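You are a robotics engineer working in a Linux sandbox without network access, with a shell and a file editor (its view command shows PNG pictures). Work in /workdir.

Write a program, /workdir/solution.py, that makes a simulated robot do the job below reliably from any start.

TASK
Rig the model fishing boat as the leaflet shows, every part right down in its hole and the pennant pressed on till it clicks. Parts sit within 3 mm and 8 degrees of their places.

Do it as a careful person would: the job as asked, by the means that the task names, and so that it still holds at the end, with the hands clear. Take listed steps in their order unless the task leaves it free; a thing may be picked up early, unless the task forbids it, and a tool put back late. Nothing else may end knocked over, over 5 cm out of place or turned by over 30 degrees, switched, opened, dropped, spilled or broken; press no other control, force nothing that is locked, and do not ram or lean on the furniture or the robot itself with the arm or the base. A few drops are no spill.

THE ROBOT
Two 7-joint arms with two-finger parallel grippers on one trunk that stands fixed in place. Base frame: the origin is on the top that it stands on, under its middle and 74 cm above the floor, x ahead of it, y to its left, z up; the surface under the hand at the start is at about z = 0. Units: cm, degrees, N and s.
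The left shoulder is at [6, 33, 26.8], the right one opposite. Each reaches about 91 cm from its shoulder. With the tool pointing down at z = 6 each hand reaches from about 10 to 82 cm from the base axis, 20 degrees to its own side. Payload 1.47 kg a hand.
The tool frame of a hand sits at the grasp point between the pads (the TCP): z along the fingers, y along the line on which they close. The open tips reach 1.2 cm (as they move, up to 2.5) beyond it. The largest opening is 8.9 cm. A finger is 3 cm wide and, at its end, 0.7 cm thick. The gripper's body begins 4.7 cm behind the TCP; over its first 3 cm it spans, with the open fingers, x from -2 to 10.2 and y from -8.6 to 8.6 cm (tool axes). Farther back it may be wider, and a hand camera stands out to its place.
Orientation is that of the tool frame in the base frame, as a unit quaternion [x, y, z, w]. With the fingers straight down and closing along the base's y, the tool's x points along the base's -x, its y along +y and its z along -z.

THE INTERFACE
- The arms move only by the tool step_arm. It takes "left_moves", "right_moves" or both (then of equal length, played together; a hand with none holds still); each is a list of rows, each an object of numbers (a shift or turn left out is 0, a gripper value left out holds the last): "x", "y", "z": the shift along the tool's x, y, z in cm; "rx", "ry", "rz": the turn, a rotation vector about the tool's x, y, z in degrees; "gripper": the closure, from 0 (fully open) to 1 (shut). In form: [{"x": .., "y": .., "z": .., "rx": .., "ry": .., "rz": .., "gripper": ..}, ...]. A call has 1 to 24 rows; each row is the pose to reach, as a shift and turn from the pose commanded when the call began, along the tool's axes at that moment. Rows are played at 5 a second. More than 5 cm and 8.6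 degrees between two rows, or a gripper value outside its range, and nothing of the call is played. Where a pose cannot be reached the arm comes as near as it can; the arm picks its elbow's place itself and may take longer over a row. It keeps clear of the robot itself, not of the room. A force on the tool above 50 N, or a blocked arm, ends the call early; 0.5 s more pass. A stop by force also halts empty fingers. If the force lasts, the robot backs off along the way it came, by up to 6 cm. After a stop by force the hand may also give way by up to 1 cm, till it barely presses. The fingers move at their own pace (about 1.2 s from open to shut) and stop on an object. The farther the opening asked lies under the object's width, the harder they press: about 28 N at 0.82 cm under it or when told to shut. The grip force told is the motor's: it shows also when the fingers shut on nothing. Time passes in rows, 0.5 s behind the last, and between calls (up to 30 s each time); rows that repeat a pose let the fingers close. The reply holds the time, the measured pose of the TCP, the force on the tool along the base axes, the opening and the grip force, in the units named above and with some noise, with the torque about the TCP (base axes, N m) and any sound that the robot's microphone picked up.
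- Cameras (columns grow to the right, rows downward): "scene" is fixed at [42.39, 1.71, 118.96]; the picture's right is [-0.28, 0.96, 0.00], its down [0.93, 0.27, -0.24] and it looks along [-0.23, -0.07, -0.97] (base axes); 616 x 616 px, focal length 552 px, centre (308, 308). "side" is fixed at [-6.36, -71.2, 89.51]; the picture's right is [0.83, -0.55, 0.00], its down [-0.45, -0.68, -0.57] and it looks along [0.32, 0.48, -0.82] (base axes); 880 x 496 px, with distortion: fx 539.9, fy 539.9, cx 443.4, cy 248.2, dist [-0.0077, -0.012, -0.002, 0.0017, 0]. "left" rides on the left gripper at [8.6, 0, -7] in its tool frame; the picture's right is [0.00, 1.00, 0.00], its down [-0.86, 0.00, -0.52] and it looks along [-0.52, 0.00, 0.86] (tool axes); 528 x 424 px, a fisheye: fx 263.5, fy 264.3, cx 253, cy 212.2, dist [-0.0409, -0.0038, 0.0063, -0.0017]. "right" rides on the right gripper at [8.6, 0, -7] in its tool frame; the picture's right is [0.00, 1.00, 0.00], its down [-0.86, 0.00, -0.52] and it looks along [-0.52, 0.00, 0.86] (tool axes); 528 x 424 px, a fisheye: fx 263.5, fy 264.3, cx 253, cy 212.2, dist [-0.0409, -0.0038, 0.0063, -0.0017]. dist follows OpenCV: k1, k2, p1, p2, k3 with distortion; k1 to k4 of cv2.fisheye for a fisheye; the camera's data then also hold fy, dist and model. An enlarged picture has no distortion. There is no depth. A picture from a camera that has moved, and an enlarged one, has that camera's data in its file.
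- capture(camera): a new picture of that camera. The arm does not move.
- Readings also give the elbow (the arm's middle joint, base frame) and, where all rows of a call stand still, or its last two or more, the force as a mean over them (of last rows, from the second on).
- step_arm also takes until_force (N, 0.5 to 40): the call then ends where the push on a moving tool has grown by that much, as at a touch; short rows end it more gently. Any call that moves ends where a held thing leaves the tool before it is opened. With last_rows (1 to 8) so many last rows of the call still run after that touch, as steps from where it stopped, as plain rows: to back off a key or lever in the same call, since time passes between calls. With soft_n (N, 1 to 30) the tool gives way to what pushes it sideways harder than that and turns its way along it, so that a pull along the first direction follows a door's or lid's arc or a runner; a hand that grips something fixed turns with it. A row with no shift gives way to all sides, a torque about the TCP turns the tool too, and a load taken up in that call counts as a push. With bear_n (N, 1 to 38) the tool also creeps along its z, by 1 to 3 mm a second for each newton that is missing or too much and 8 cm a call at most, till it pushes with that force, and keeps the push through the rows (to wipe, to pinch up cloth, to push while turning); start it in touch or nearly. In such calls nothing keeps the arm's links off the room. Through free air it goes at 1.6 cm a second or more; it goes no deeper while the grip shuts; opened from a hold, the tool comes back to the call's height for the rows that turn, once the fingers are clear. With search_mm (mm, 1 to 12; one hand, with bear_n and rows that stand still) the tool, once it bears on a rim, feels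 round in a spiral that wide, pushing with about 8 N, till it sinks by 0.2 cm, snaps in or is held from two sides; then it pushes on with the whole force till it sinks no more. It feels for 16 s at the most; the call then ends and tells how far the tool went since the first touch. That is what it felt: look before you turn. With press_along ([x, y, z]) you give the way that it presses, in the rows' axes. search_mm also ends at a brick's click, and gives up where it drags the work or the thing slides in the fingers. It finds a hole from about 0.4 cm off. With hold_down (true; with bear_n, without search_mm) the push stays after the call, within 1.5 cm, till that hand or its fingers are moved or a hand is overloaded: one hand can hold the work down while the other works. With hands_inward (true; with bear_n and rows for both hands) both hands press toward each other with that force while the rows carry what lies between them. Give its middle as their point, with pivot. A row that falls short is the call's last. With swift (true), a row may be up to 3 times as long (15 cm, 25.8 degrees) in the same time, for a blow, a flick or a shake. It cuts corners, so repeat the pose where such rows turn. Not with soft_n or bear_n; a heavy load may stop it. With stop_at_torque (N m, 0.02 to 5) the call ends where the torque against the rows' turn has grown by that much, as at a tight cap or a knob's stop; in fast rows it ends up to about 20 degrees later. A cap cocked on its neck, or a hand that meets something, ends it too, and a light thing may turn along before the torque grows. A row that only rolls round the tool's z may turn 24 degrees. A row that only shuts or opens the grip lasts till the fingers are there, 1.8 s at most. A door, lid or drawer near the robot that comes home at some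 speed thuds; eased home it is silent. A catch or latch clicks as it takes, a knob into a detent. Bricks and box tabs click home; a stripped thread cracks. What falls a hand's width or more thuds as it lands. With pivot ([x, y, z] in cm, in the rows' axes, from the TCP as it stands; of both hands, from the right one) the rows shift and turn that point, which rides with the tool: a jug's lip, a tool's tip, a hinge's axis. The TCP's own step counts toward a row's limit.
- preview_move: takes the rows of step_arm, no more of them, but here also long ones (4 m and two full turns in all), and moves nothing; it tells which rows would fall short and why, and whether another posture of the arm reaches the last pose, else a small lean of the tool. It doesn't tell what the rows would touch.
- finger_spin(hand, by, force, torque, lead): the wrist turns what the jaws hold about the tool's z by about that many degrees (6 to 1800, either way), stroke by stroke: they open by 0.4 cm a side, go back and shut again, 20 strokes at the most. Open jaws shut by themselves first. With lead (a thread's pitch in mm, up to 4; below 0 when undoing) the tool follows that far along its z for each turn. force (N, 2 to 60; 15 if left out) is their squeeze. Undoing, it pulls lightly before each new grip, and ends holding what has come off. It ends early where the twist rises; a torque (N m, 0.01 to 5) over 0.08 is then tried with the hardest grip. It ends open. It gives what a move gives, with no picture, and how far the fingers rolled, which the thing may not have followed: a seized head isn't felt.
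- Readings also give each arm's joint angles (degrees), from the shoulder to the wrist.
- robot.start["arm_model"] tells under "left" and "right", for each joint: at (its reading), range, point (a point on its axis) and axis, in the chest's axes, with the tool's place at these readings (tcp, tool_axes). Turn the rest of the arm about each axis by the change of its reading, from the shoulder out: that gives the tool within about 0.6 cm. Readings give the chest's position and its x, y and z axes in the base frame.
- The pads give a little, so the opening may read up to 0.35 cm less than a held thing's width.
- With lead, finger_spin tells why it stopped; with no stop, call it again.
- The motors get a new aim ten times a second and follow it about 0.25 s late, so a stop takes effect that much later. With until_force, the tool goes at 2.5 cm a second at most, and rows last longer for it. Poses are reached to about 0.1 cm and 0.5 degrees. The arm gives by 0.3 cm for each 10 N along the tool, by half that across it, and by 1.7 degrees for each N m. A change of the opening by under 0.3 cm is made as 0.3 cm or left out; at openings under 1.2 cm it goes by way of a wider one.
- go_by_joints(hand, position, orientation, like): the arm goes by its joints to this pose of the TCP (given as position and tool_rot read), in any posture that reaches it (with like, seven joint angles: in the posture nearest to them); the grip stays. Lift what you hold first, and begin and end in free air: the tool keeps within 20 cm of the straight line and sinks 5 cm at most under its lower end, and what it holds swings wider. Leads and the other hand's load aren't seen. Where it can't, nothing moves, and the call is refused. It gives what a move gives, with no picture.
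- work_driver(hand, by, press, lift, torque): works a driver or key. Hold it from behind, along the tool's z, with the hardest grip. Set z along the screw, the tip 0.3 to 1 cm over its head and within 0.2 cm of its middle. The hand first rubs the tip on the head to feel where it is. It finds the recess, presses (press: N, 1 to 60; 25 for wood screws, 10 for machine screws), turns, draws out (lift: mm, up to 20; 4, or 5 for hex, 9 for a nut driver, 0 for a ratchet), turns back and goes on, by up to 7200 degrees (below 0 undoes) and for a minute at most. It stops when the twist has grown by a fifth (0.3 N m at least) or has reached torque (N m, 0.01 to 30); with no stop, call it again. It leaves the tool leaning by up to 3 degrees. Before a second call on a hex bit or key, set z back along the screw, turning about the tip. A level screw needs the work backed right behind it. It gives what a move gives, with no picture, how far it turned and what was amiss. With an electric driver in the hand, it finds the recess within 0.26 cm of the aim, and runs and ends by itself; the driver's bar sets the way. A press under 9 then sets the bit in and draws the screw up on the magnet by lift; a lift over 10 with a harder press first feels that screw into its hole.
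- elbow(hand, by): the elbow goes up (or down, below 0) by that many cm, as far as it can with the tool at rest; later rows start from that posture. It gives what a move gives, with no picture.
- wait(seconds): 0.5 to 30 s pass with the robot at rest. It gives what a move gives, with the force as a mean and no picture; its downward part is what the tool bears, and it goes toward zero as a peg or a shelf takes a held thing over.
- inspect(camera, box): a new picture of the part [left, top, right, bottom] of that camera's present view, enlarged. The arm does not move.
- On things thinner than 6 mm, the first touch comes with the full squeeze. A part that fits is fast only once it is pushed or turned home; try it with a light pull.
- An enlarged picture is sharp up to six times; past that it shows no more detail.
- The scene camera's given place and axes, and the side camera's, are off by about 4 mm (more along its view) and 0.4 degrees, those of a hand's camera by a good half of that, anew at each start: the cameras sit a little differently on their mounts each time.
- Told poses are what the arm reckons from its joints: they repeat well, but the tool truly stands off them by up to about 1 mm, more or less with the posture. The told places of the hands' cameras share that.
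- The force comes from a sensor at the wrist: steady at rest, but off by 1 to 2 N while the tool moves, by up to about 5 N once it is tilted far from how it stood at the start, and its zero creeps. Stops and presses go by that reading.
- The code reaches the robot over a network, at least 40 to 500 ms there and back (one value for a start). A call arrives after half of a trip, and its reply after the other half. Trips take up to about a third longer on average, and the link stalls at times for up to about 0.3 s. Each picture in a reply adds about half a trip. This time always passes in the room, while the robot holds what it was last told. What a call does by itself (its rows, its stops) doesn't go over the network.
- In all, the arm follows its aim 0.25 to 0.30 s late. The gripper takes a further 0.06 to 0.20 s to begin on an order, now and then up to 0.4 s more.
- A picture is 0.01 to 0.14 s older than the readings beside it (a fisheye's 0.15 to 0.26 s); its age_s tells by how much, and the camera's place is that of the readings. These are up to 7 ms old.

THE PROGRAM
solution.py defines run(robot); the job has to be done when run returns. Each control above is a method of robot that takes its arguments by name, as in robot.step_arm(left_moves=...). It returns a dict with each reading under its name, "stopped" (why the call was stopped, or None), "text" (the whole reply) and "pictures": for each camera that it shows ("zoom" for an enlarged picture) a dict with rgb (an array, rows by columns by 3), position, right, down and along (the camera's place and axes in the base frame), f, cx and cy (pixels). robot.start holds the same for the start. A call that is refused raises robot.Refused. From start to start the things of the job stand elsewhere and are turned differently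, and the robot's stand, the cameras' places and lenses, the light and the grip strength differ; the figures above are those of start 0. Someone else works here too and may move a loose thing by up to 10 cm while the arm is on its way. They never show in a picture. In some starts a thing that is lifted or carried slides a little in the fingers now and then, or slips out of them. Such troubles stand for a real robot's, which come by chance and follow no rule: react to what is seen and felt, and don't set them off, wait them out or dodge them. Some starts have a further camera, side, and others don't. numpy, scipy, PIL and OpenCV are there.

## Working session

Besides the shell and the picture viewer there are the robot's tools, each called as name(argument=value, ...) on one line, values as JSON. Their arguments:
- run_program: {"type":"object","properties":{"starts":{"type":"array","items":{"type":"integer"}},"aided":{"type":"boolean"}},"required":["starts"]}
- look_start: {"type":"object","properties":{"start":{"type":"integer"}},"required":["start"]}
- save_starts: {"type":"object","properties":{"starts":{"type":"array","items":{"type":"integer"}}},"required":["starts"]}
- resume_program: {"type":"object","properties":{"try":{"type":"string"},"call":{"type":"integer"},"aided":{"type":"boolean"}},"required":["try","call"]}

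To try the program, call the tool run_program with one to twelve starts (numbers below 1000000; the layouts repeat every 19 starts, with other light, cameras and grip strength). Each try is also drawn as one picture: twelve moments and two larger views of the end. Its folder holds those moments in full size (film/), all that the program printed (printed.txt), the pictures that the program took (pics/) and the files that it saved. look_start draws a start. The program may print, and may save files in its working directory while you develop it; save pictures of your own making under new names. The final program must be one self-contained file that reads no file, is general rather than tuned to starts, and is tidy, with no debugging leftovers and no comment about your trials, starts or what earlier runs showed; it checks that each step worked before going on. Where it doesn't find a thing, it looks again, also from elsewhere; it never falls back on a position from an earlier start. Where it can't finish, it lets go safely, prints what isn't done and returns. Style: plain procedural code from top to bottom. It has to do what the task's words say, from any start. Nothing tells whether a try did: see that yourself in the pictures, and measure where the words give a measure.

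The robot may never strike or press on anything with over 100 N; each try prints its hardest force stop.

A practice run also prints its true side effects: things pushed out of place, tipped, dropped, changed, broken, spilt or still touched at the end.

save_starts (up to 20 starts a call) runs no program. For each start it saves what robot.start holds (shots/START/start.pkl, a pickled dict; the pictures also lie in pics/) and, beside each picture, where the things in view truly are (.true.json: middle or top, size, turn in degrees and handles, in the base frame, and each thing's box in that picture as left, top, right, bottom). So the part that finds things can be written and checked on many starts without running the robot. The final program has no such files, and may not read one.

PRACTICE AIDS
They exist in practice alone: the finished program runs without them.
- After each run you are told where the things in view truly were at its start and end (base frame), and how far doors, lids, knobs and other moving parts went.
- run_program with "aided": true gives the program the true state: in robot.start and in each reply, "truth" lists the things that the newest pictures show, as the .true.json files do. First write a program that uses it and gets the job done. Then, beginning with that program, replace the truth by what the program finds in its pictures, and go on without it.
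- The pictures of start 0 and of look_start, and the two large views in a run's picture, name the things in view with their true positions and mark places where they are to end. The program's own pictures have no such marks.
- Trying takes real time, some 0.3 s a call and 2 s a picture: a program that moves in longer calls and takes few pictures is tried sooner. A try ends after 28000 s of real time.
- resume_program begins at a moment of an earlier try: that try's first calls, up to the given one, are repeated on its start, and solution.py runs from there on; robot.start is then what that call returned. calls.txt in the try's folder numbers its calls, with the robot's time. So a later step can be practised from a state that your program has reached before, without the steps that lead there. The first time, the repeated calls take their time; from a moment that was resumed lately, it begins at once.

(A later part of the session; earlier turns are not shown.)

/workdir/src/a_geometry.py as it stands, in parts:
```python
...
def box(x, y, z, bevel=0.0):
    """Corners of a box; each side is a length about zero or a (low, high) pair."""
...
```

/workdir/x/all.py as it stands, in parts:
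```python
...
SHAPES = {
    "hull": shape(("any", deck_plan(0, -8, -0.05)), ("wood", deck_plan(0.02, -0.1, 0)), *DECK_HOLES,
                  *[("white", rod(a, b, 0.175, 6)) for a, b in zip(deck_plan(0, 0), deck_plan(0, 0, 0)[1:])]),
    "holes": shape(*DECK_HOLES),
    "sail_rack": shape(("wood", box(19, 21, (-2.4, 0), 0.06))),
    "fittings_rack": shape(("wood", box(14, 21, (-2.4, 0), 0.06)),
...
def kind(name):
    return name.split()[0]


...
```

```bash
cd /workdir && cat src/h_job.py; cat sim.py; cat mk.sh sm.sh
```

```text
# ---------------------------------------------------------------- measuring


def is_long(name):
    return bool(SHAPES[kind(name)]["radius"] > 6)


def measure(name, guess, pictures, point, play):
    """Match a standing thing anew, trusting the last picture most; its play is about the point, in base axes."""
    views = [view_of(picture, name) for picture in pictures]
    T, support = fit(views, guess, pose(point), play)
    if support < SURE:
        now["lost"][name] = guess
        raise Trouble(f"the {name} is not where it should be")
    last = dict(views[-1], body=SHAPES["holes"]) if name == "hull" else views[-1]
    note_place(name, refine([last], T, pose(point), (0.06, 0.06, 0.01, 0.001, 0.001, 0.002))[0])


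def measure_seat(name, pictures):
    """Match anew the thing that the part goes on."""
    on = SEATS[name][0]
    T = places[on]
    if on == "hull":
        level = pose(T[:3, 3] * (1, 1, 0), turn(EZ, np.degrees(np.arctan2(T[1, 0], T[0, 0])))) @ rest_poses(on)[0]
        measure(on, level, pictures, seats_of(name)[0][:3, 3], (0.3, 0.3, 0.05, 0.001, 0.001, 0.02))
    else:
        seat = seats_of(on)[0]
        measure(on, pose(seat[:3, 3], T[:3, :3]), pictures, seat[:3, 3], (0.2, 0.2, 0.06, 0.02, 0.02, 0.04))


def portraits(hand):
    """A picture of the held part and, if it is long, one of its foot."""
    name, T = now[hand]["holds"], held_pose(hand)
    return [snap(hand, corners_of(name, T), 6)] + [snap(hand, T[:3, 3], 8) for _ in range(is_long(name))]


def measure_hold(hand, put, pictures):
    """See how the part lies in the fingers; it must not have slid from the hold that the plan counts on."""
    arm = now[hand]
    name = arm["holds"]
    views = [view_of(picture, name) for picture in pictures]
    pads = arm["tool"] @ pose((0, 0, tip_reach(arm["width"]) - 1))
    T, support = fit(views, arm["tool"] @ put["hold"], pads, (0.08, 0.08, 0.05, 0.01, 0.015, 0.03))
    for slide in (0.5, 1, 1, 2, 3, 1):
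        if support < (0.93 if slide < 1 else 0.75):
            slid = fit(views, T, pads, slide * np.array((0.4, 0.04, 0.4, 0.015, 0.15, 0.06)))
            T, support = slid if slid[1] > support + 0.06 else (T, support)
    arm["sure"] = support > SURE
    arm["hold"] = inverse(arm["tool"]) @ T
    if not arm["sure"] or not is_near(inverse(arm["hold"]), inverse(put["hold"]), 0.35, 4):
        raise Trouble(f"the {name} has slid in the fingers")


def check_seated(hand, name):
    """Draw back from a part that should now sit in its place, and see how it does."""
    seat = nearest_seat(name, places[name])
    around = np.vstack([corners_of(name, seat), seat[:3, 3] + box(8, 8, 0)])
    pictures = [snap(hand, around)]
    back_off(hand)
    pictures.append(snap(hand, around))
    measure_seat(name, pictures)
    seat = nearest_seat(name, seat)
    measure(name, seat, pictures, seat[:3, 3], (0.05, 0.05, 0.1, 0.03, 0.03, 0.06))


# ---------------------------------------------------------------- taking and fitting parts

# Where a part is tried in turn, toward the camera and across that way, from where its seat is seen.
NUDGES = 0.15 * np.array([(0, 0), (0, 0), (1, 0), (-1, 0), (0, 1), (0, -1), (2, 0), (-2, 0)])


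def glide(hand, goal, force=6):
    """Move straight to the goal through what should be free air."""
    if move(hand, goal, 0.5, until_force=force)["stopped"] and not is_near(now[hand]["tool"], goal, 0.3, 2):
        raise Trouble(f"the {hand} hand has met something")


def back_off(hand):
    """Draw the hand out into free air: upward with a load, else along its fingers."""
    arm, room, balls = now[hand], room_without(), tool_balls(hand)
    direction, wanted = (EZ, 4) if arm["holds"] else (-arm["tool"][:3, 2], 2.5)
    if hand_gaps(room, arm["tool"][None], balls, 3)[0] < 2:
        glide(hand, leg(arm["tool"], direction, lambda poses: hand_gaps(room, poses, balls, wanted), wanted)[-1], 20)


def take(name, plan):
    """Look at the part on the way in, grip it and lift it clear."""
    hand, expected, grip = plan["hand"], plan["pick"]["part"], inverse(plan["pick"]["hold"])
    arm = now[hand]
    rise, lean = (0.03, 0.004) if abs(expected[2, :3]).max() > 0.9999 else (0.2, 0.06)
    if in_slot(name) and SLOTS[name][0] == "sail_rack":
        rise, lean = 0.03, 0.03
    set_opening(hand, plan["width"] + plan["slack"])
    go(hand, plan["pick"]["back"])
    pictures = []
    for _ in range(2):
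        pictures.append(snap(hand, corners_of(name), 6))
        measure(name, expected, pictures, expected[:3, 3], (0.4, 0.4, rise, lean, lean, 0.1))
        if not is_near(places[name], expected, 1, 10):
            now["lost"][name] = places[name]
            raise Trouble(f"the {name} has moved")
        if not is_near(arm["tool"], places[name] @ grip, 0.15, 1.5):
            glide(hand, places[name] @ grip)
    set_opening(hand, 0)
    if abs(arm["width"] - plan["width"]) > 0.4:
        set_opening(hand, max(arm["width"], plan["width"]) + RELEASE)
        now["lost"][name] = places[name]
        raise Trouble(f"the fingers have not got the {name}")
    arm.update(holds=name, hold=inverse(arm["tool"]) @ places.pop(name), bite=arm["width"], sure=True)
    now["heard"] = ""
    back_off(hand)


def let_go(hand):
    arm = now[hand]
    places[arm["holds"]] = held_pose(hand)
    arm.update(holds=None, hold=None)
    set_opening(hand, arm["width"] + RELEASE)


def set_down(hand, put):
    """Lower the held part onto the table until it touches, and leave it there."""
    arm = now[hand]
    name = arm["holds"]
    go(hand, put["up"])
    if arm["sure"]:
        measure_hold(hand, put, portraits(hand))
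        glide(hand, shifted(put["part"], EZ) @ inverse(arm["hold"]))
    move(hand, shifted(put["part"], -1.4 * EZ) @ inverse(arm["hold"]), 0.1, until_force=3)
    let_go(hand)
    now["lost"][name] = places[name]
    back_off(hand)


def hover(hand, goal):
    """Bring the held part exactly to the goal; the arm ignores tiny steps, so each correction bobs."""
    glide(hand, goal @ inverse(now[hand]["hold"]))
    for bob in (0.15, 0):
        miss = goal[:3, 3] - held_pose(hand)[:3, 3]
        if np.hypot(*miss[:2]) > 0.06:
            glide(hand, shifted(now[hand]["tool"], miss + bob * EZ))


def push(hand, seat, force):
    """Push the held part along the seat's axis till it meets that force; gives its height over the seat."""
    depth = (inverse(seat) @ held_pose(hand))[2, 3] + 0.3 + 0.04 * force
    move(hand, shifted(now[hand]["tool"], -depth * seat[:3, 2]), 0.1, until_force=force)
    return (inverse(seat) @ held_pose(hand))[2, 3]


def insert(hand, put):
    """Line the held part up with its seat by sight, push it right down and let it go."""
    arm = now[hand]
    name = arm["holds"]
    stroke = STROKES[kind(name)]

    def seat(height=0.0):
        return nearest_seat(name, put["part"]) @ pose(height * EZ)

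    go(hand, put["up"])
    measure_hold(hand, put, portraits(hand))
    far = snap(hand, seat()[:3, 3], 16)
    measure_seat(name, [far])
    if not is_near(seat(), put["part"], 1.2, 6):
        raise Trouble("the boat has moved")
    above = seat(held_pose(hand)[2, 3] - seat()[2, 3]) @ inverse(arm["hold"])
    if not is_near(arm["tool"], above, 0.25, 1.5):
        glide(hand, above)
    for toward, across in NUDGES:
        glide(hand, seat(stroke + 1.5) @ inverse(arm["hold"]))
        point, corners = seat()[:3, 3], corners_of(name, held_pose(hand))
        near = snap(hand, np.vstack([corners[np.linalg.norm(corners - point, axis=1) < 7.5], point + box(3, 3, 0)]))
        measure_hold(hand, put, [snap(hand, corners) for _ in range(is_long(name))] + [near])
        measure_seat(name, [far, near])
        way = unit((near["camera"][:3, 3] - point) * (1, 1, 0))
        hover(hand, shifted(seat(stroke + 0.25), toward * way + across * np.cross(EZ, way)))
        height = push(hand, seat(), 4)
        if height < stroke - 0.35:
            break
    else:
        raise Trouble(f"the {name} does not find its seat")
    if height > 0.3:
        push(hand, seat(), 12)
    let_go(hand)
    check_seated(hand, name)


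def press_home(name):
    """Press on the part with the tips of the shut fingers, harder and harder, until it clicks."""
    hand, put = plan_press(name)
    set_opening(hand, 0)
    go(hand, put["back"])
    point = put["part"][:3, 3]
    measure(name, put["part"], [snap(hand, corners_of(name), 6)], point, (0.3, 0.3, 0.03, 0.004, 0.004, 0.03))
    touch = places[name] @ inverse(put["hold"])
    glide(hand, shifted(touch, 0.8 * EZ))
    move(hand, shifted(touch, -0.6 * EZ), 0.1, until_force=3)
    for _ in range(30):
        if has_clicked() or now[hand]["force"][2] > 41 or now[hand]["tool"][2, 3] < touch[2, 3] - 0.9:
            break
        move(hand, shifted(now[hand]["tool"], -0.18 * EZ), 0.1)
    move(hand, shifted(now[hand]["tool"], 3 * EZ), 0.3)
    check_seated(hand, name)


def has_clicked():
    return "snap" in now["heard"] or "click" in now["heard"]


def deliver(hand, put):
    seat = nearest_seat(now[hand]["holds"], put["part"])
    if is_near(put["part"], seat, 1.5, 10):
        insert(hand, put)
    else:
        set_down(hand, put)


def install(name):
    """Bring one part to its seat, going on from wherever a trouble leaves it."""
    for _ in range(20):
        for thing in list(now["lost"]):
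            attempt(back_off_both)
            locate(thing)
            del now["lost"][thing]
        if is_home(name) and (name != "pennant" or has_clicked()):
            now["seated"].append(name)
            return
        attempt(next_step, name)
    raise Trouble(f"the {name} would not go in")


def back_off_both():
    for hand in HANDS:
        back_off(hand)


def next_step(name):
    back_off_both()
    if holder():
        deliver(holder(), plan_anew(holder()))
    elif is_home(name):
        press_home(name)
    else:
        plan = plan_way(name)
        take(name, plan)
        deliver(plan["hand"], plan["put"])


def attempt(action, *arguments):
    try:
        action(*arguments)
    except (Trouble, now["robot"].Refused) as trouble:
        print(f"Trouble: {trouble}.")


def run(robot):
    begin(robot)
    try:
        for hand in HANDS:
            tool = now[hand]["tool"]
            move(hand, shifted(tool, max(0, 40 - tool[2, 3]) * EZ), 4)
        take_stock()
        for name in SEATS:
            if name in FITTINGS:
                now["lost"][name] = places[name]
            install(name)
    except Trouble as trouble:
        print(f"Giving up: {trouble}.")
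    for hand in HANDS:
        attempt(park, hand)
    missing = [name for name in SEATS if name not in now["seated"]]
    print(f"Not done: {', '.join(missing)}." if missing else "The boat is rigged.")
"""offline stand-in robot: python3 sim.py LAYOUT [drop=name,..] [move=name,..] [slide=name] [seed=n] [only=a,b] [quick=1]"""
import sys,os,pickle,glob,time as _t
os.environ['OMP_NUM_THREADS']='1'
import dev
from dev import np,cv2,Rotation,ConvexHull,pose,turn,apply,inverse,shifted,EZ,EY,EX,SHAPES,SEATS,SLOTS,kind,COLOURS,CAMERA,tip_reach,HANDS,unit,turn_angle
cv2.setNumThreads(1);np.seterr(divide='ignore')
MESH={}
def rgb_of(c):
    if c=='any':return np.array([70.,75,90])
    a,b,m=COLOURS[c][0];g=4.7+m-(a+b)/3;return np.exp([g+a,g,g+b])-8
def mesh(k):
    if k not in MESH:
        o=[]
        for c,P in SHAPES[k]['solids']:
            for e in np.unique(np.round(ConvexHull(P).equations,4),axis=0):
                o.append((rgb_of(c),P[abs(P@e[:3]+e[3])<6e-3],e))
        MESH[k]=o
    return MESH[k]
def render(things,C,f,cx,cy,rng):
    S=1056;f*=2;cx*=2;cy*=2;im=np.empty((S,S,3),np.float32);im[:]=rgb_of('table');zb=np.full((S,S),1e9,np.float32)
    U=((np.arange(S)+.5-cx)/f).astype(np.float32);V=((np.arange(S)+.5-cy)/f).astype(np.float32)
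    for n,T in things.items():
        if n=='clutter':continue
        M=inverse(C)@T;eye=inverse(M)[:3,3]
        for col,P,e in mesh(kind(n)):
            if e[:3]@eye+e[3]<=0 or len(P)<3:continue
            Q=apply(M,P)
            if Q[:,2].min()<1:continue
            u=Q[:,:2]/Q[:,2:]*f+(cx-.5,cy-.5);lo=np.floor(u.min(0)).clip(0,S).astype(int);hi=(np.ceil(u.max(0))+1).clip(0,S).astype(int)
            if (hi<=lo).any():continue
            m=np.zeros((hi[1]-lo[1],hi[0]-lo[0]),np.uint8);cv2.fillConvexPoly(m,cv2.convexHull(np.int32((u-lo)*16)),1,shift=4)
            N=M[:3,:3]@e[:3];z=(np.float32(N@Q[0])/(np.float32(N[0])*U[None,lo[0]:hi[0]]+np.float32(N[1])*V[lo[1]:hi[1],None]+np.float32(N[2]))).clip(Q[:,2].min(),Q[:,2].max())
            w=np.s_[lo[1]:hi[1],lo[0]:hi[0]];m=(m>0)&(z<zb[w]);zb[w][m]=z[m];im[w][m]=col*(.85+.17*(T[:3,:3]@e[:3])@(.3,.2,.93))
    im=cv2.GaussianBlur(cv2.resize(im,(528,528),interpolation=cv2.INTER_AREA),(0,0),.8)
    return np.uint8((im+rng.normal(size=(528,528,1))*1.5).clip(0,255))
class Sim:
    class Refused(Exception):pass
    def __init__(s,l,o):
        import tp
        s.o=o;s.rng=np.random.default_rng(int(o.get('seed',[0])[0])*100+l);tp.setup(l);s.W=dict(dev.places);s.W.update(dev.truth(l))
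        s.start=dev.Fake(l).start;s.q={h:np.array(s.start[h+'_joint angles']) for h in HANDS};s.w={h:8.87 for h in HANDS};s.held=None;s.n=0;s.bumps=set()
        s.T={h:dev.tool_at(h,s.q[h]) for h in HANDS};s.start.update(s.reply());s.rest=set()
    def world(s):
        W=dict(s.W)
        if s.held:W[s.held[1]]=s.T[s.held[0]]@s.held[2]
        return W
    def reply(s,stopped=None,text=''):
        s.n+=1;r=dict(stopped=stopped,text=text,clock=s.n,**({'heard':'snap'} if 'snap' in text else {}))
        for h in HANDS:r.update({h+'_position':s.T[h][:3,3].round(2).tolist(),h+'_tool_rot':Rotation.from_matrix(s.T[h][:3,:3]).as_quat().round(4).tolist(),h+'_joint angles':s.q[h].round(1).tolist(),h+'_grip_width':round(s.w[h],2),h+'_wrist_force':[0,0,0],h+'_ft_torque':[0,0,0]})
        return r
    def check(s,h,fine=True):
        B=dev.fine_hand(s.w[h]);C=apply(s.T[h],B[:,:3]);R=np.where(B[:,3]>1,B[:,3]-.4,B[:,3]-.05)
        if s.held and s.held[0]==h:
            P=apply(s.T[h]@s.held[2],SHAPES[kind(s.held[1])]['crust'][::2]);C=np.vstack([C,P]);R=np.r_[R,np.full(len(P),-.12)]
        if (C[:,2]-R).min()<0:s.bump(h,'table')
        for n,T in s.W.items():
            b=SHAPES[kind(n)];Q=apply(inverse(T),C);k=np.linalg.norm(Q-b['middle'],axis=1)<b['radius']+R
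            if n in dev.TOPS or (s.held and n==SEATS[s.held[1]][0]):k&=R>0
            if k.any():
                d=np.maximum.reduceat(Q[k]@b['planes'][:,:3].T+b['planes'][:,3],b['first_plane'],axis=1).min(1)
                d=np.where(d>0,np.maximum(d,dev.room_of(n)['tree'].query(Q[k])[0]-.1),d)
                if (d<R[k]-.03).any():s.bump(h,n)
    def bump(s,h,n):
        if (n,s.n) not in s.bumps:print('  !!BUMP',h,n,'holding',s.held and s.held[1])
        s.bumps.add((n,s.n))
    def scatter(s,n,T,rests,reach):
        b=SHAPES[kind(n)];tree=dev.cKDTree(np.vstack([apply(A,SHAPES[kind(k)]['crust'])[:,:2] for k,A in s.W.items() if k!=n and not(n=='hull' and k in s.rest)]))
        for i in range(3000):
            d=np.r_[s.rng.uniform(-1,1,2)*(reach+i/100*bool(rests)),0]
            A=pose(apply(T,b['middle'])*(1,1,0)+d,turn(EZ,s.rng.uniform(0,360)))@rests[s.rng.integers(len(rests))] if rests else shifted(T,d)@pose(axes=turn(EZ,s.rng.normal()*8))
            if tree.query(apply(A,b['crust'])[:,:2])[0].min()>.8 and apply(A,b['middle'])[0]>8:
                for k in [n]+(list(s.rest) if n=='hull' else []):s.W[k]=A@inverse(T)@s.W.get(k,T)
                print('  !!PUT',n,A[:3,3],A[2,:3]);return
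    def trouble(s,k,n):
        if kind(n) in s.o.get(k,[]):s.o[k].remove(kind(n));return True
    def go_by_joints(s,hand,position,orientation,like):
        q0=s.q[hand]
        for t in np.linspace(0,1,12):s.q[hand]=q0+(np.array(like)-q0)*t;s.T[hand]=dev.tool_at(hand,s.q[hand]);s.check(hand)
        for n in list(s.W):
            if np.linalg.norm(s.W[n][:3,3]-position)<16 and (n!='hull' or len(s.rest)>2) and s.trouble('move',n):s.scatter(n,s.W[n],None,7)
        if s.held and s.held[0]==hand:
            n=s.held[1]
            if s.trouble('slide',n):
                P=pose((0,0,1.5));d=s.T[hand][2,:3]*(-.35,0,-.35);s.held[2]=P@pose(d,turn(EY,s.rng.normal()*5))@inverse(P)@s.held[2];print('  !!SLID')
            elif s.trouble('drop',n):
                T=s.world()[n];s.held=None;s.w[hand]=0.;s.scatter(n,T,dev.rest_poses(n),8);return s.reply('stopped: the held thing left the tool')
        return s.reply()
    def grip(s,h,w):
        if s.held and s.held[0]==h:
            if w>s.w[h]:
                n=s.held[1];T=s.W[n]=s.world()[n];s.held=None;on,seat=SEATS[n];off=inverse(s.W[on]@seat)@T
                if np.linalg.norm(off[:3,3])<1:s.rest.add(n);s.W[n]=pose((s.W[on]@seat)[:3,3],T[:3,:3])
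            return
        for n,T in s.W.items():
            if n in SEATS and w<s.w[h]:
                Q=apply(inverse(s.T[h])@T,np.vstack([SHAPES[kind(n)]['dots'],SHAPES[kind(n)]['corners']]));Q=Q[(abs(Q[:,0])<1.5)&(Q[:,2]>-1.2)&(Q[:,2]<2.5)&(abs(Q[:,1])<s.w[h]/2)]
                if len(Q) and np.ptp(Q[:,1])>w:
                    s.w[h]=np.ptp(Q[:,1]);s.held=[h,n,shifted(inverse(s.T[h])@s.W.pop(n),-EY*(Q[:,1].max()+Q[:,1].min())/2)];s.rest.discard(n);return
        s.w[h]=w
    def step_arm(s,left_moves=None,right_moves=None,**k):
        h='left' if left_moves else 'right';T0=s.T[h];rows=left_moves or right_moves;assert len(rows)<=24
        for r in rows:
            T=T0@pose([r.get(a,0) for a in 'xyz'],turn([r.get('r'+a,0) for a in 'xyz'],1))
            if np.linalg.norm(T[:3,3]-s.T[h][:3,3])>5 or turn_angle(inverse(T)@s.T[h])>8.6:raise s.Refused('row too long')
            q=dev.follow(h,s.q[h],[T])
            if q is None:print('  !!SHORT');return s.reply(text='short')
            s.q[h]=q[0];down=T[2,3]<s.T[h][2,3];s.T[h]=T
            if s.held and s.held[0]==h and down:
                n=s.held[1];A=s.world()[n];on,seat=SEATS[n];off=(inverse(s.W[on]@seat)@A)[:3,3]
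                low=off[2]-(np.hypot(*off[:2])>.13)*dev.STROKES[kind(n)] if np.hypot(*off[:2])<2 else apply(A,SHAPES[kind(n)]['corners'])[:,2].min()
                if low<0:s.T[h]=shifted(T,-low*EZ);return s.reply('stopped: the force on the tool changed by as much as was asked')
            if not s.held and down and s.w[h]<.1:
                o=apply(inverse(s.W['pennant'])@T,(0,0,2.53))
                if np.hypot(*o[:2])<.7 and 0<o[2]<1.9:s.T[h]=shifted(T,(1.9-o[2])*EZ);return s.reply('force' if k else None,'heard: snap'*(not k and s.rng.random()<.3))
            s.check(h)
            if 'gripper' in r:s.grip(h,8.87*(1-r['gripper']))
        return s.reply()
    def wait(s,seconds):return s.reply()
    def inspect(s,camera,box):
        L=s.start['pictures'][camera];K=np.array([[L['f'],0,L['cx']],[0,L['fy'],L['cy']],[0,0,1]]);l,t,r,b=box;assert 0<=l<r and 0<=t<b
        P=cv2.fisheye.undistortPoints(np.array([[(x,y) for x in(l,(l+r)/2,r) for y in(t,(t+b)/2,b)]],float),K,np.array(L['dist']))[0]
        f=528/np.ptp(P,axis=0).max();c=264-f*(P.min(0)+P.max(0))/2;T=s.T[camera];C=T@CAMERA;F=pose((0,s.w[camera]/2,tip_reach(s.w[camera])))
        rgb=render({**s.world(),'finger 1':T@F,'finger 2':T@pose(axes=turn(EZ,180))@F},C@pose((.1,-.15,.3)),f,*c,s.rng)
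        return dict(s.reply(),pictures=dict(zoom=dict(rgb=rgb,position=C[:3,3],right=C[:3,0],down=C[:3,1],along=C[:3,2],f=f,cx=c[0],cy=c[1])))
if __name__=='__main__':
    l=int(sys.argv[1]);o={a.split('=')[0]:a.split('=')[1].split(',') for a in sys.argv[2:]}
    R=Sim(l,o);G={'__name__':'sol'};exec(compile(open('solution.py').read(),'/workdir/solution.py','exec'),G);_t.sleep=lambda x:0
    os.makedirs(f'runs/sim{l}',exist_ok=True);P0=dict(R.W)
    if 'only' in o:
        first=list(map(kind,SEATS)).index(o['only'][0]);inst=G['install'];done=list(SEATS)[:first]
        for n in done:R.W[n]=P0[n]=R.W[SEATS[n][0]]@SEATS[n][1];R.rest.add(n)
        G['install']=lambda n:inst(n) if kind(n) in o['only'] else None
        ov=G['overview'];G['overview']=lambda *a:ov(*a) if G['places'] else [];G['final_check']=lambda:[]
        def stock():G['places'].update(P0);G['now']['floor']=0;G['now']['seated']+=done
        G['take_stock']=stock
    os.chdir(f'runs/sim{l}');G['run'](R)
    print('RESULT',l,'missing',[n for n in SEATS if n not in R.rest and ('only' not in o or kind(n) in o['only'])],'bumps',len(R.bumps),'calls',R.n)
cd /workdir; (cat src/*.py; echo "TRACED=[n for n in 'install take insert locate confirm set_down press_home take_stock'.split() if n in globals()]"; cat x/debug.py $@) > solution.py
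# sm.sh FILE : compact summary of a printed.txt
grep -v '^$' $1 | grep -v '^  #.*[^]]$' | grep -v '^> take \|^> insert\|^> confirm' | awk '/^  fit/{printf "%s:%s%s ", substr($1,4), substr($2,1,3), gensub(/.*sup 0?([0-9.]+).*/,"\\1",1); next}/^  OFF/{gsub(/ +/," ");split($0,a,"[");printf "<OFF%s> ", substr(a[3],1,length(a[3])-2); next}/^  PLAN/{gsub(/ +/," ");sub(/ tcp.* to /," to ");printf "%s ", $0; next}/^  (SEAT|CLOSER)/{gsub(/ +/," ");printf "%s ", $0; next}{printf "\n%s ", $0}END{print ""}' | cut -c1-${2:-700}
```

```bash
cd /workdir && cat x/debug.py; cat x/res.py; cat x/only.py; ls x; ls runs | tail -30
```

```text
# ======== DEV ONLY
import pickle, time, traceback
np.set_printoptions(precision=2, suppress=True, linewidth=200)
DBG = dict(n=0, calls=0, t0=time.time(), raw=[])
def _draw(view, T):
    im = cv2.resize(view["rgb"], None, fx=1.5, fy=1.5, interpolation=cv2.INTER_CUBIC)
    for u in project(view, apply(T, outline(view, T)[0])):
        cv2.circle(im, tuple(np.round(u * 1.5 + .25).astype(int).tolist()), 1, (0, 255, 255), -1)
    return im
_rp = read_picture
def read_picture(hand, shot):
    p = _rp(hand, shot); p["rgb"] = shot["rgb"]; p["id"] = len(DBG["raw"]); DBG["raw"].append(0)
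    small = {k: v for k, v in p.items() if k not in ("smooth", "slopes", "distances", "rgb")}
    small["jpg"] = cv2.imencode(".jpg", shot["rgb"][..., ::-1], [cv2.IMWRITE_JPEG_QUALITY, 97, cv2.IMWRITE_JPEG_SAMPLING_FACTOR, 0x111111])[1]
    DBG["raw"][-1] = small
    return p
_vo = view_of
def view_of(picture, name, *a):
    return dict(_vo(picture, name, *a), name=name)
_fit = fit
FITS = []
def fit(views, T, frame, play):
    R, s = _fit(views, T, frame, play)
    d = inverse(frame) @ R @ inverse(T) @ frame
    print(f"  fit{len(FITS)} {views[0]['name']} p{[v['id'] for v in views]} sup {s:.2f} d {d[:3,3]} r {turn_vector(d[:3,:3]).round(1)}")
    FITS.append(dict(name=views[0]["name"], views=[(v["id"], v["screens"]) for v in views], T=T, frame=frame, play=play, R=R, s=s))
    return R, s
_search = search
def search(name, pictures, allowed, spots):
    r = _search(name, pictures, allowed, spots)
    print("  search", name, [p["id"] for p in pictures], [(round(float(s), 2), middle_of(name, T).round(1).tolist(), round(float(T[2, 2]), 1)) for s, T in r[:3]])
    return r
class _Spy:
    def __init__(s, r): s._r = r; s.start = r.start; s.Refused = r.Refused
    def __getattr__(s, k):
        f = getattr(s._r, k)
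        def g(**kw):
            DBG["calls"] += 1
            try: r = f(**kw)
            except s.Refused as e:
                print("  REFUSED", k, e); raise
            if k != "inspect":
                h = kw.get("hand") or ("left" if "left_moves" in kw else "right")
                snd = [l for l in r["text"].split("\n") if "heard" in l.lower() or "click" in l.lower() or "thud" in l.lower() or "short" in l.lower() or "search" in l.lower()]
                print(f"  #{DBG['calls']} t{r['clock']:.0f} {k[:4]} {h[0]} {r[h+'_position']} F{r[h+'_wrist_force']} w{r[h+'_grip_width']}", {a: b for a, b in kw.items() if np.isscalar(b) and a != 'hand'} or "", (r["stopped"] or "").replace("the force on the tool changed by as much as was asked","FORCE")[:70].split(";")[0], snd or "")
            return r
        return g
def _trace(fn):
    def g(*a, **k):
        print(">", fn.__name__, *[x for x in a if isinstance(x, str)], f"[{time.time()-DBG['t0']:.0f}s]")
        STATES[DBG["calls"]] = pickle.dumps((dict(places), {k: v for k, v in now.items() if k not in ("robot", "refusals")}))
        return fn(*a, **k)
    return g
STATES = {}
for _n in TRACED: globals()[_n] = _trace(globals()[_n])
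_run = run
def run(robot):
    try: _run(_Spy(robot))
    except Exception: traceback.print_exc(file=__import__("sys").stdout)
    pickle.dump(dict(raw=DBG["raw"], fits=FITS, states=STATES), open("log.pkl", "wb"))
    print(f"END {time.time()-DBG['t0']:.0f}s", "\n" * 3000)
_pw = plan_way
def plan_way(name):
    p = _pw(name); H = inverse(p["pick"]["hold"])
    ln = lambda T: round(float(np.degrees(np.arccos(-T[2, 2]))))
    print("  PLAN", name, p["hand"], round(p["cost"], 1), "lean", ln(p["pick"]["part"] @ H), ln(p["put"]["part"] @ H), "w", p["width"], "tcp", H[:3, 3], "x", H[:3, 0], "to", p["put"]["part"][:3, 3])
    return p
_push = push
def push(hand, seat, force):
    a = inverse(seat) @ held_pose(hand); h = _push(hand, seat, force); off = inverse(seat) @ held_pose(hand)
    print("  OFF", force, a[:2, 3], off[:3, 3], turn_vector(off[:3, :3]).round(1)); return h
_cs = check_seated
def check_seated(hand, name):
    _cs(hand, name); off = inverse(nearest_seat(name, places[name])) @ places[name]
    print("  SEAT", name, is_home(name), off[:3, 3], turn_vector(off[:3, :3]).round(1))
_cm = closer_match
def closer_match(hand, name, T, resting):
    s, R = _cm(hand, name, T, resting); print("  CLOSER", name, resting, f"p{len(DBG['raw'])-1}", round(s, 2), R[:3, 3], R[2, :3]); return s, R
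def restore(robot, run, call):
    L = pickle.load(open(f"/workdir/runs/{run}/log.pkl", "rb"))
    P, N = pickle.loads(L["states"][max(c for c in L["states"] if c <= call)])
    places.update(P); now.update(N, refusals=[], robot=robot)
    robot.start = dict(pickle.load(open(f"/workdir/shots/{run.split('start')[1]}/start.pkl", "rb")), **{k: v for k, v in robot.start.items() if k != "pictures"})
    note_readings(robot.start); DBG["calls"] = call
ONLY = ["mizzen", "mainsail", "jib", "pole 1", "pole 2", "pennant"]
SURE = 0.3
_inst = install
def install(name):
    if name in ONLY:
        try: _inst(name)
        except Trouble as t: print("GAVE UP", t)
    else: now["lost"].pop(name, None)
all.py
b1.py
b2.py
b3.py
base0.py
cal15.pkl
collect.py
debug.py
exp1.py
exp2.py
exp3.py
exp4.py
fit_big.py
fit_finger.py
fit_small.py
geo.py
kin0.py
mv0.py
only.py
places0.pkl
places1.pkl
places10.pkl
places11.pkl
places12.pkl
places13.pkl
places14.pkl
places15.pkl
places16.pkl
places17.pkl
places18.pkl
places2.pkl
places3.pkl
places4.pkl
places5.pkl
places6.pkl
places7.pkl
places8.pkl
places9.pkl
res.py
small15.pkl
vis0.py
010_start30
010_start31
010_start32
010_start33
010_start34
010_start35
010_start36
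010_start37
011_start9
012_start0
012_start1
012_start12
012_start15
012_start3
012_start4
012_start7
012_start9
013_start15
013_start4
013_start7
013_start9
014_start4
015_start4
016_start4
017_start1
017_start4
017_start7
018_start4
sim4
sim7
```

```bash
cd /workdir && python3 - <<'E'
s=open('sim.py').read()
s=s.replace("np.vstack([SHAPES[kind(n)]['dots'],SHAPES[kind(n)]['corners']]))","np.vstack([SHAPES[kind(n)]['dots'],SHAPES[kind(n)]['corners']]+[dev.box(1.4,3.6,(1,1.9))]*(n=='windlass')))")
open('sim.py','w').write(s)
E
sh mk.sh; (timeout 500 python3 sim.py 7 > /tmp/s7.txt 2>&1 &) ; timeout 500 python3 sim.py 4 drop=mizzen,cask slide=pole,hatch move=hull,tiller > /tmp/s4.txt 2>&1; grep -v '^$' /tmp/s7.txt | grep -i 'trouble\|RESULT\|BUMP\|Giving\|Error\|rigged\|Not done' | head -30;  grep -v '^$' /tmp/s4.txt | grep -i 'trouble\|RESULT\|!!\|Giving\|Error\|rigged\|Not done' | head -30
```

```text
The boat is rigged.
RESULT 7 missing [] bumps 0 calls 298
  !!PUT tiller [ 20.06 -30.22   2.4 ] [0. 0. 1.]
Trouble: the tiller is not where it should be.
Trouble: no grip reaches the tiller.
Trouble: no grip reaches the tiller.
Trouble: no grip reaches the tiller.
Trouble: no grip reaches the tiller.
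Trouble: no grip reaches the tiller.
Trouble: no grip reaches the tiller.
Trouble: no grip reaches the tiller.
Trouble: no grip reaches the tiller.
Trouble: no grip reaches the tiller.
Trouble: no grip reaches the tiller.
Trouble: no grip reaches the tiller.
Trouble: no grip reaches the tiller.
Trouble: no grip reaches the tiller.
Trouble: no grip reaches the tiller.
Trouble: no grip reaches the tiller.
Trouble: no grip reaches the tiller.
Trouble: no grip reaches the tiller.
Trouble: no grip reaches the tiller.
Trouble: no grip reaches the tiller.
Giving up: the tiller would not go in.
Not done: tiller, deckhouse, hatch, cask, windlass, mizzen, mainsail, jib, pole 1, pole 2, pennant.
RESULT 4 missing ['tiller', 'deckhouse', 'hatch', 'cask', 'windlass', 'mizzen', 'mainsail', 'jib', 'pole 1', 'pole 2', 'pennant'] bumps 0 calls 62
```

```bash
cd /workdir && sh sm.sh /tmp/s4.txt | head -30
```

```text
> take_stock [0s] 
  search hull [3, 4, 8, 9, 10] [(1.19, [31.3, 1.4, 4.1], 1.0), (0.53, [31.5, -3.4, 4.1], 1.0), (0.45, [26.5, 36.8, 4.1], 1.0)] 
  search fittings_rack [3, 4, 8, 9, 10] [(1.32, [33.7, -32.3, 1.7], 1.0), (0.85, [32.5, 38.0, 1.7], 1.0), (0.78, [27.1, 36.2, 1.6], 1.0)] 
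  search sail_rack [3, 4, 8, 9, 10] [(1.14, [31.1, 36.0, 1.2], 1.0), (0.15, [28.9, 30.7, 1.2], 1.0), (-0.18, [47.8, -28.4, 1.2], 1.0)] 
  search bottle [3, 4, 8, 9, 10] [(1.28, [22.1, -49.5, 8.3], 1.0), (1.28, [38.9, -49.7, 8.3], 1.0), (1.25, [30.3, -49.6, 8.3], 1.0)] 
  search deckhouse [3, 4, 8, 9, 10] [(1.23, [40.1, -19.5, 1.9], 0.1), (-0.12, [48.5, -43.3, 1.7], 0.1)] 
  search hatch [3, 4, 8, 9, 10] [(1.16, [49.5, -28.1, 1.3], 1.0), (0.14, [18.3, -38.6, 1.9], 0.4), (-0.02, [48.8, -43.3, 1.8], 0.0)] 
  search windlass [3, 4, 8, 9, 10] [(1.08, [18.4, -38.8, 1.6], 1.0), (0.34, [47.9, -42.8, 1.8], -0.2)] 
  search cask [3, 4, 8, 9, 10] [(0.98, [47.3, -42.9, 1.8], 1.0), (0.13, [22.3, 37.5, 3.3], -0.0), (0.05, [40.8, 25.1, 0.9], 0.0)] 
> install rudder [23s]  PLAN rudder right 3.3 lean 15 15 w 3.4 to [ 32.63 -13.83 8. ] 0:rud.95 1:rud.95 2:rud.91 3:rud.92 4:hul.95 5:rud.85 6:rud.86 7:hul.96 <OFF 0. -0. -0.01> 8:hul.90 9:rud.89  SEAT rudder True [ 0. 0. -0.01] [ 0. 0. -0.1] 
> install tiller [28s]  PLAN tiller left 1.6 lean 0 0 w 1.8 to [ 32.81 -15.94 9.21] 
  !!PUT tiller [ 20.06 -30.22   2.4 ] [0. 0. 1.] 10:til.14 
Trouble: the tiller is not where it should be. 
> locate tiller [29s] 
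  search tiller [19] [(1.01, [18.8, -32.3, 0.7], 1.0), (0.17, [38.8, -19.0, 2.9], -0.0), (-0.0, [32.2, -15.2, 0.7], -0.0)] 11:til.64  CLOSER tiller True p20 0.92 [ 18.64 -30.65 1.32] [-0.02 -0.11 -0.99] 12:til.12  CLOSER tiller False p21 -0.16 [ 26.68 -27.19 2.4 ] [ 0. -0.01 1. ] 
Trouble: no grip reaches the tiller. 
Trouble: no grip reaches the tiller. 
Trouble: no grip reaches the tiller. 
Trouble: no grip reaches the tiller. 
Trouble: no grip reaches the tiller. 
Trouble: no grip reaches the tiller. 
Trouble: no grip reaches the tiller. 
Trouble: no grip reaches the tiller. 
Trouble: no grip reaches the tiller. 
Trouble: no grip reaches the tiller. 
Trouble: no grip reaches the tiller. 
Trouble: no grip reaches the tiller. 
Trouble: no grip reaches the tiller. 
Trouble: no grip reaches the tiller. 
```

run_program(starts=[4,7,1])

```text
start 4: the program ran to its end; ended at 567 s after 349 calls; force stops 0; side effects: boat windlass is still touched; boat windlass does not stay where it was left; picture: runs/019_start4/film.png
truly, at the start (base frame, cm): model boat hull middle [31.3, 1.4, 4.0], turned 95.0 degrees; red mainsail middle [37.7, 30.3, 11.1], turned -124.0 degrees; white jib middle [33.5, 34.0, 8.8], turned -124.0 degrees; yellow mizzen sail middle [27.2, 34.6, 8.2], turned -124.0 degrees; fishing pole middle [27.9, 45.3, 9.8], turned -124.0 degrees; fishing pole middle [32.5, 42.2, 9.8], turned -124.0 degrees; deckhouse middle [40.3, -18.7, 1.9], turned 13.0 degrees; hatch cover middle [49.5, -28.1, 1.2], turned -20.0 degrees; windlass middle [18.4, -38.8, 1.6], turned -35.0 degrees; little cask middle [47.3, -42.9, 1.8], turned 36.0 degrees; rudder middle [21.9, 36.6, 5.1], turned -124.0 degrees; tiller middle [26.5, -29.3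, 3.1], turned -86.0 degrees; blue pennant middle [27.0, -36.3, 3.4], turned -86.0 degrees; brown gift bottle middle [39.0, -49.5, 8.3], turned -76.0 degrees; yellow gift bottle middle [39.0, -58.3, 8.3], turned -76.0 degrees; leaflet middle [63.5, 0.9, 13.3], turned -92.0 degrees
truly, at the end (base frame, cm): model boat hull middle [31.2, 1.2, 4.0], turned 94.0 degrees; red mainsail middle [37.7, 30.3, 11.1], turned -124.0 degrees; white jib middle [33.5, 34.0, 8.8], turned -124.0 degrees; yellow mizzen sail middle [27.2, 34.6, 8.2], turned -124.0 degrees; fishing pole middle [27.9, 45.3, 9.8], turned -124.0 degrees; fishing pole middle [32.5, 42.2, 9.8], turned -124.0 degrees; deckhouse middle [31.8, -5.8, 8.7], turned 95.0 degrees; hatch cover middle [31.4, -0.5, 8.2], turned 94.0 degrees; windlass middle [35.9, -35.9, 18.6], turned -17.0 degrees; little cask middle [35.4, -2.3, 8.6], turned -13.0 degrees; rudder middle [32.5, -15.9, 6.0], turned 94.0 degrees; tiller middle [32.4, -14.2, 9.9], turned 94.0 degrees; blue pennant middle [27.0, -36.3, 3.4], turned -86.0 degrees; fittings rack middle [33.7, -32.3, 1.7], turned -86.0 degrees; brown gift bottle middle [39.0, -49.5, 8.3], turned -76.0 degrees; brown gift bottle middle [30.5, -49.5, 8.3], turned -88.0 degrees

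start 7: the program ran to its end; ended at 522 s after 185 calls; force stops 0; side effects: none; picture: runs/019_start7/film.png
truly, at the start (base frame, cm): model boat hull middle [23.9, 11.1, 4.0], turned -147.0 degrees; red mainsail middle [33.6, 40.8, 11.1], turned -122.0 degrees; white jib middle [29.3, 44.3, 8.8], turned -122.0 degrees; yellow mizzen sail middle [23.0, 44.7, 8.2], turned -122.0 degrees; fishing pole middle [23.3, 55.4, 9.8], turned -122.0 degrees; fishing pole middle [28.0, 52.5, 9.8], turned -122.0 degrees; deckhouse middle [32.7, -11.3, 1.9], turned -26.0 degrees; hatch cover middle [47.9, -20.7, 1.2], turned 84.0 degrees; windlass middle [25.1, -12.8, 1.6], turned 49.0 degrees; little cask middle [18.2, -14.9, 1.8], turned -29.0 degrees; rudder middle [17.7, 46.5, 5.1], turned -122.0 degrees; tiller middle [23.2, -23.5, 3.1], turned -82.0 degrees; blue pennant middle [24.2, -30.5, 3.4], turned -82.0 degrees; leaflet middle [59.4, 14.8, 13.3], turned -75.0 degrees; fittings rack middle [30.6, -26.0, 1.7], turned -82.0 degrees; brown gift bottle middle [39.0, -39.5, 8.3], turned -76.0 degrees
truly, at the end (base frame, cm): model boat hull middle [23.8, 11.1, 4.0], turned -147.0 degrees; red mainsail middle [33.6, 40.8, 11.1], turned -122.0 degrees; white jib middle [29.3, 44.3, 8.8], turned -122.0 degrees; yellow mizzen sail middle [23.0, 44.7, 8.2], turned -122.0 degrees; fishing pole middle [23.3, 55.4, 9.8], turned -122.0 degrees; fishing pole middle [28.0, 52.5, 9.8], turned -122.0 degrees; deckhouse middle [32.7, -11.3, 1.9], turned -26.0 degrees; hatch cover middle [47.9, -20.7, 1.2], turned 84.0 degrees; windlass middle [25.1, -12.8, 1.6], turned 49.0 degrees; little cask middle [18.2, -14.9, 1.8], turned -29.0 degrees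; rudder middle [38.3, 20.5, 6.0], turned -147.0 degrees; tiller middle [36.4, 19.3, 10.1], turned -148.0 degrees; blue pennant middle [24.2, -30.5, 3.4], turned -82.0 degrees; bottle carrier middle [26.0, -67.0, 11.2], turned -90.0 degrees; short divider middle [35.4, -92.5, 3.6], turned -90.0 degrees

start 1: the program ran to its end; ended at 188 s after 70 calls; force stops 0; side effects: none; picture: runs/019_start1/film.png
truly, at the start (base frame, cm): model boat hull middle [29.8, 26.9, 4.0], turned 16.0 degrees; red mainsail middle [30.8, 52.1, 11.1], turned -126.0 degrees; white jib middle [26.7, 55.9, 8.8], turned -126.0 degrees; yellow mizzen sail middle [20.5, 56.6, 8.2], turned -126.0 degrees; fishing pole middle [21.4, 67.4, 9.8], turned -126.0 degrees; fishing pole middle [25.9, 64.1, 9.8], turned -126.0 degrees; deckhouse middle [43.7, 9.5, 1.7], turned 140.0 degrees; hatch cover middle [39.9, 12.3, 1.2], turned 12.0 degrees; windlass middle [45.5, -12.2, 1.6], turned 41.0 degrees; little cask middle [18.1, -15.6, 1.8], turned -63.0 degrees; rudder middle [15.2, 58.8, 5.1], turned -126.0 degrees; tiller middle [30.5, 2.3, 3.1], turned -88.0 degrees; blue pennant middle [30.7, -4.7, 3.4], turned -88.0 degrees; fittings rack middle [37.6, -1.0, 1.7], turned -88.0 degrees; sail rack middle [24.4, 57.8, 1.2], turned -126.0 degrees; leaflet middle [63.6, 22.2, 13.3], turned -91.0 degrees
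truly, at the end (base frame, cm): model boat hull middle [29.8, 26.9, 4.0], turned 16.0 degrees; red mainsail middle [30.8, 52.1, 11.1], turned -126.0 degrees; white jib middle [26.7, 55.9, 8.8], turned -126.0 degrees; yellow mizzen sail middle [20.5, 56.6, 8.2], turned -126.0 degrees; fishing pole middle [21.4, 67.4, 9.8], turned -126.0 degrees; fishing pole middle [25.9, 64.1, 9.8], turned -126.0 degrees; deckhouse middle [43.7, 9.5, 1.7], turned 140.0 degrees; hatch cover middle [39.9, 12.3, 1.2], turned 12.0 degrees; windlass middle [45.5, -12.2, 1.6], turned 41.0 degrees; little cask middle [18.1, -15.6, 1.8], turned -63.0 degrees; rudder middle [13.2, 22.2, 6.0], turned 16.0 degrees; tiller middle [38.7, 0.3, 3.1], turned -78.0 degrees; blue pennant middle [30.7, -4.7, 3.4], turned -88.0 degrees; short divider middle [35.4, -82.5, 3.6], turned -90.0 degrees; short divider middle [40.0, -82.5, 3.6], turned -90.0 degrees; bottle carrier middle [26.0, -57.0, 11.2], turned -90.0 degrees
```

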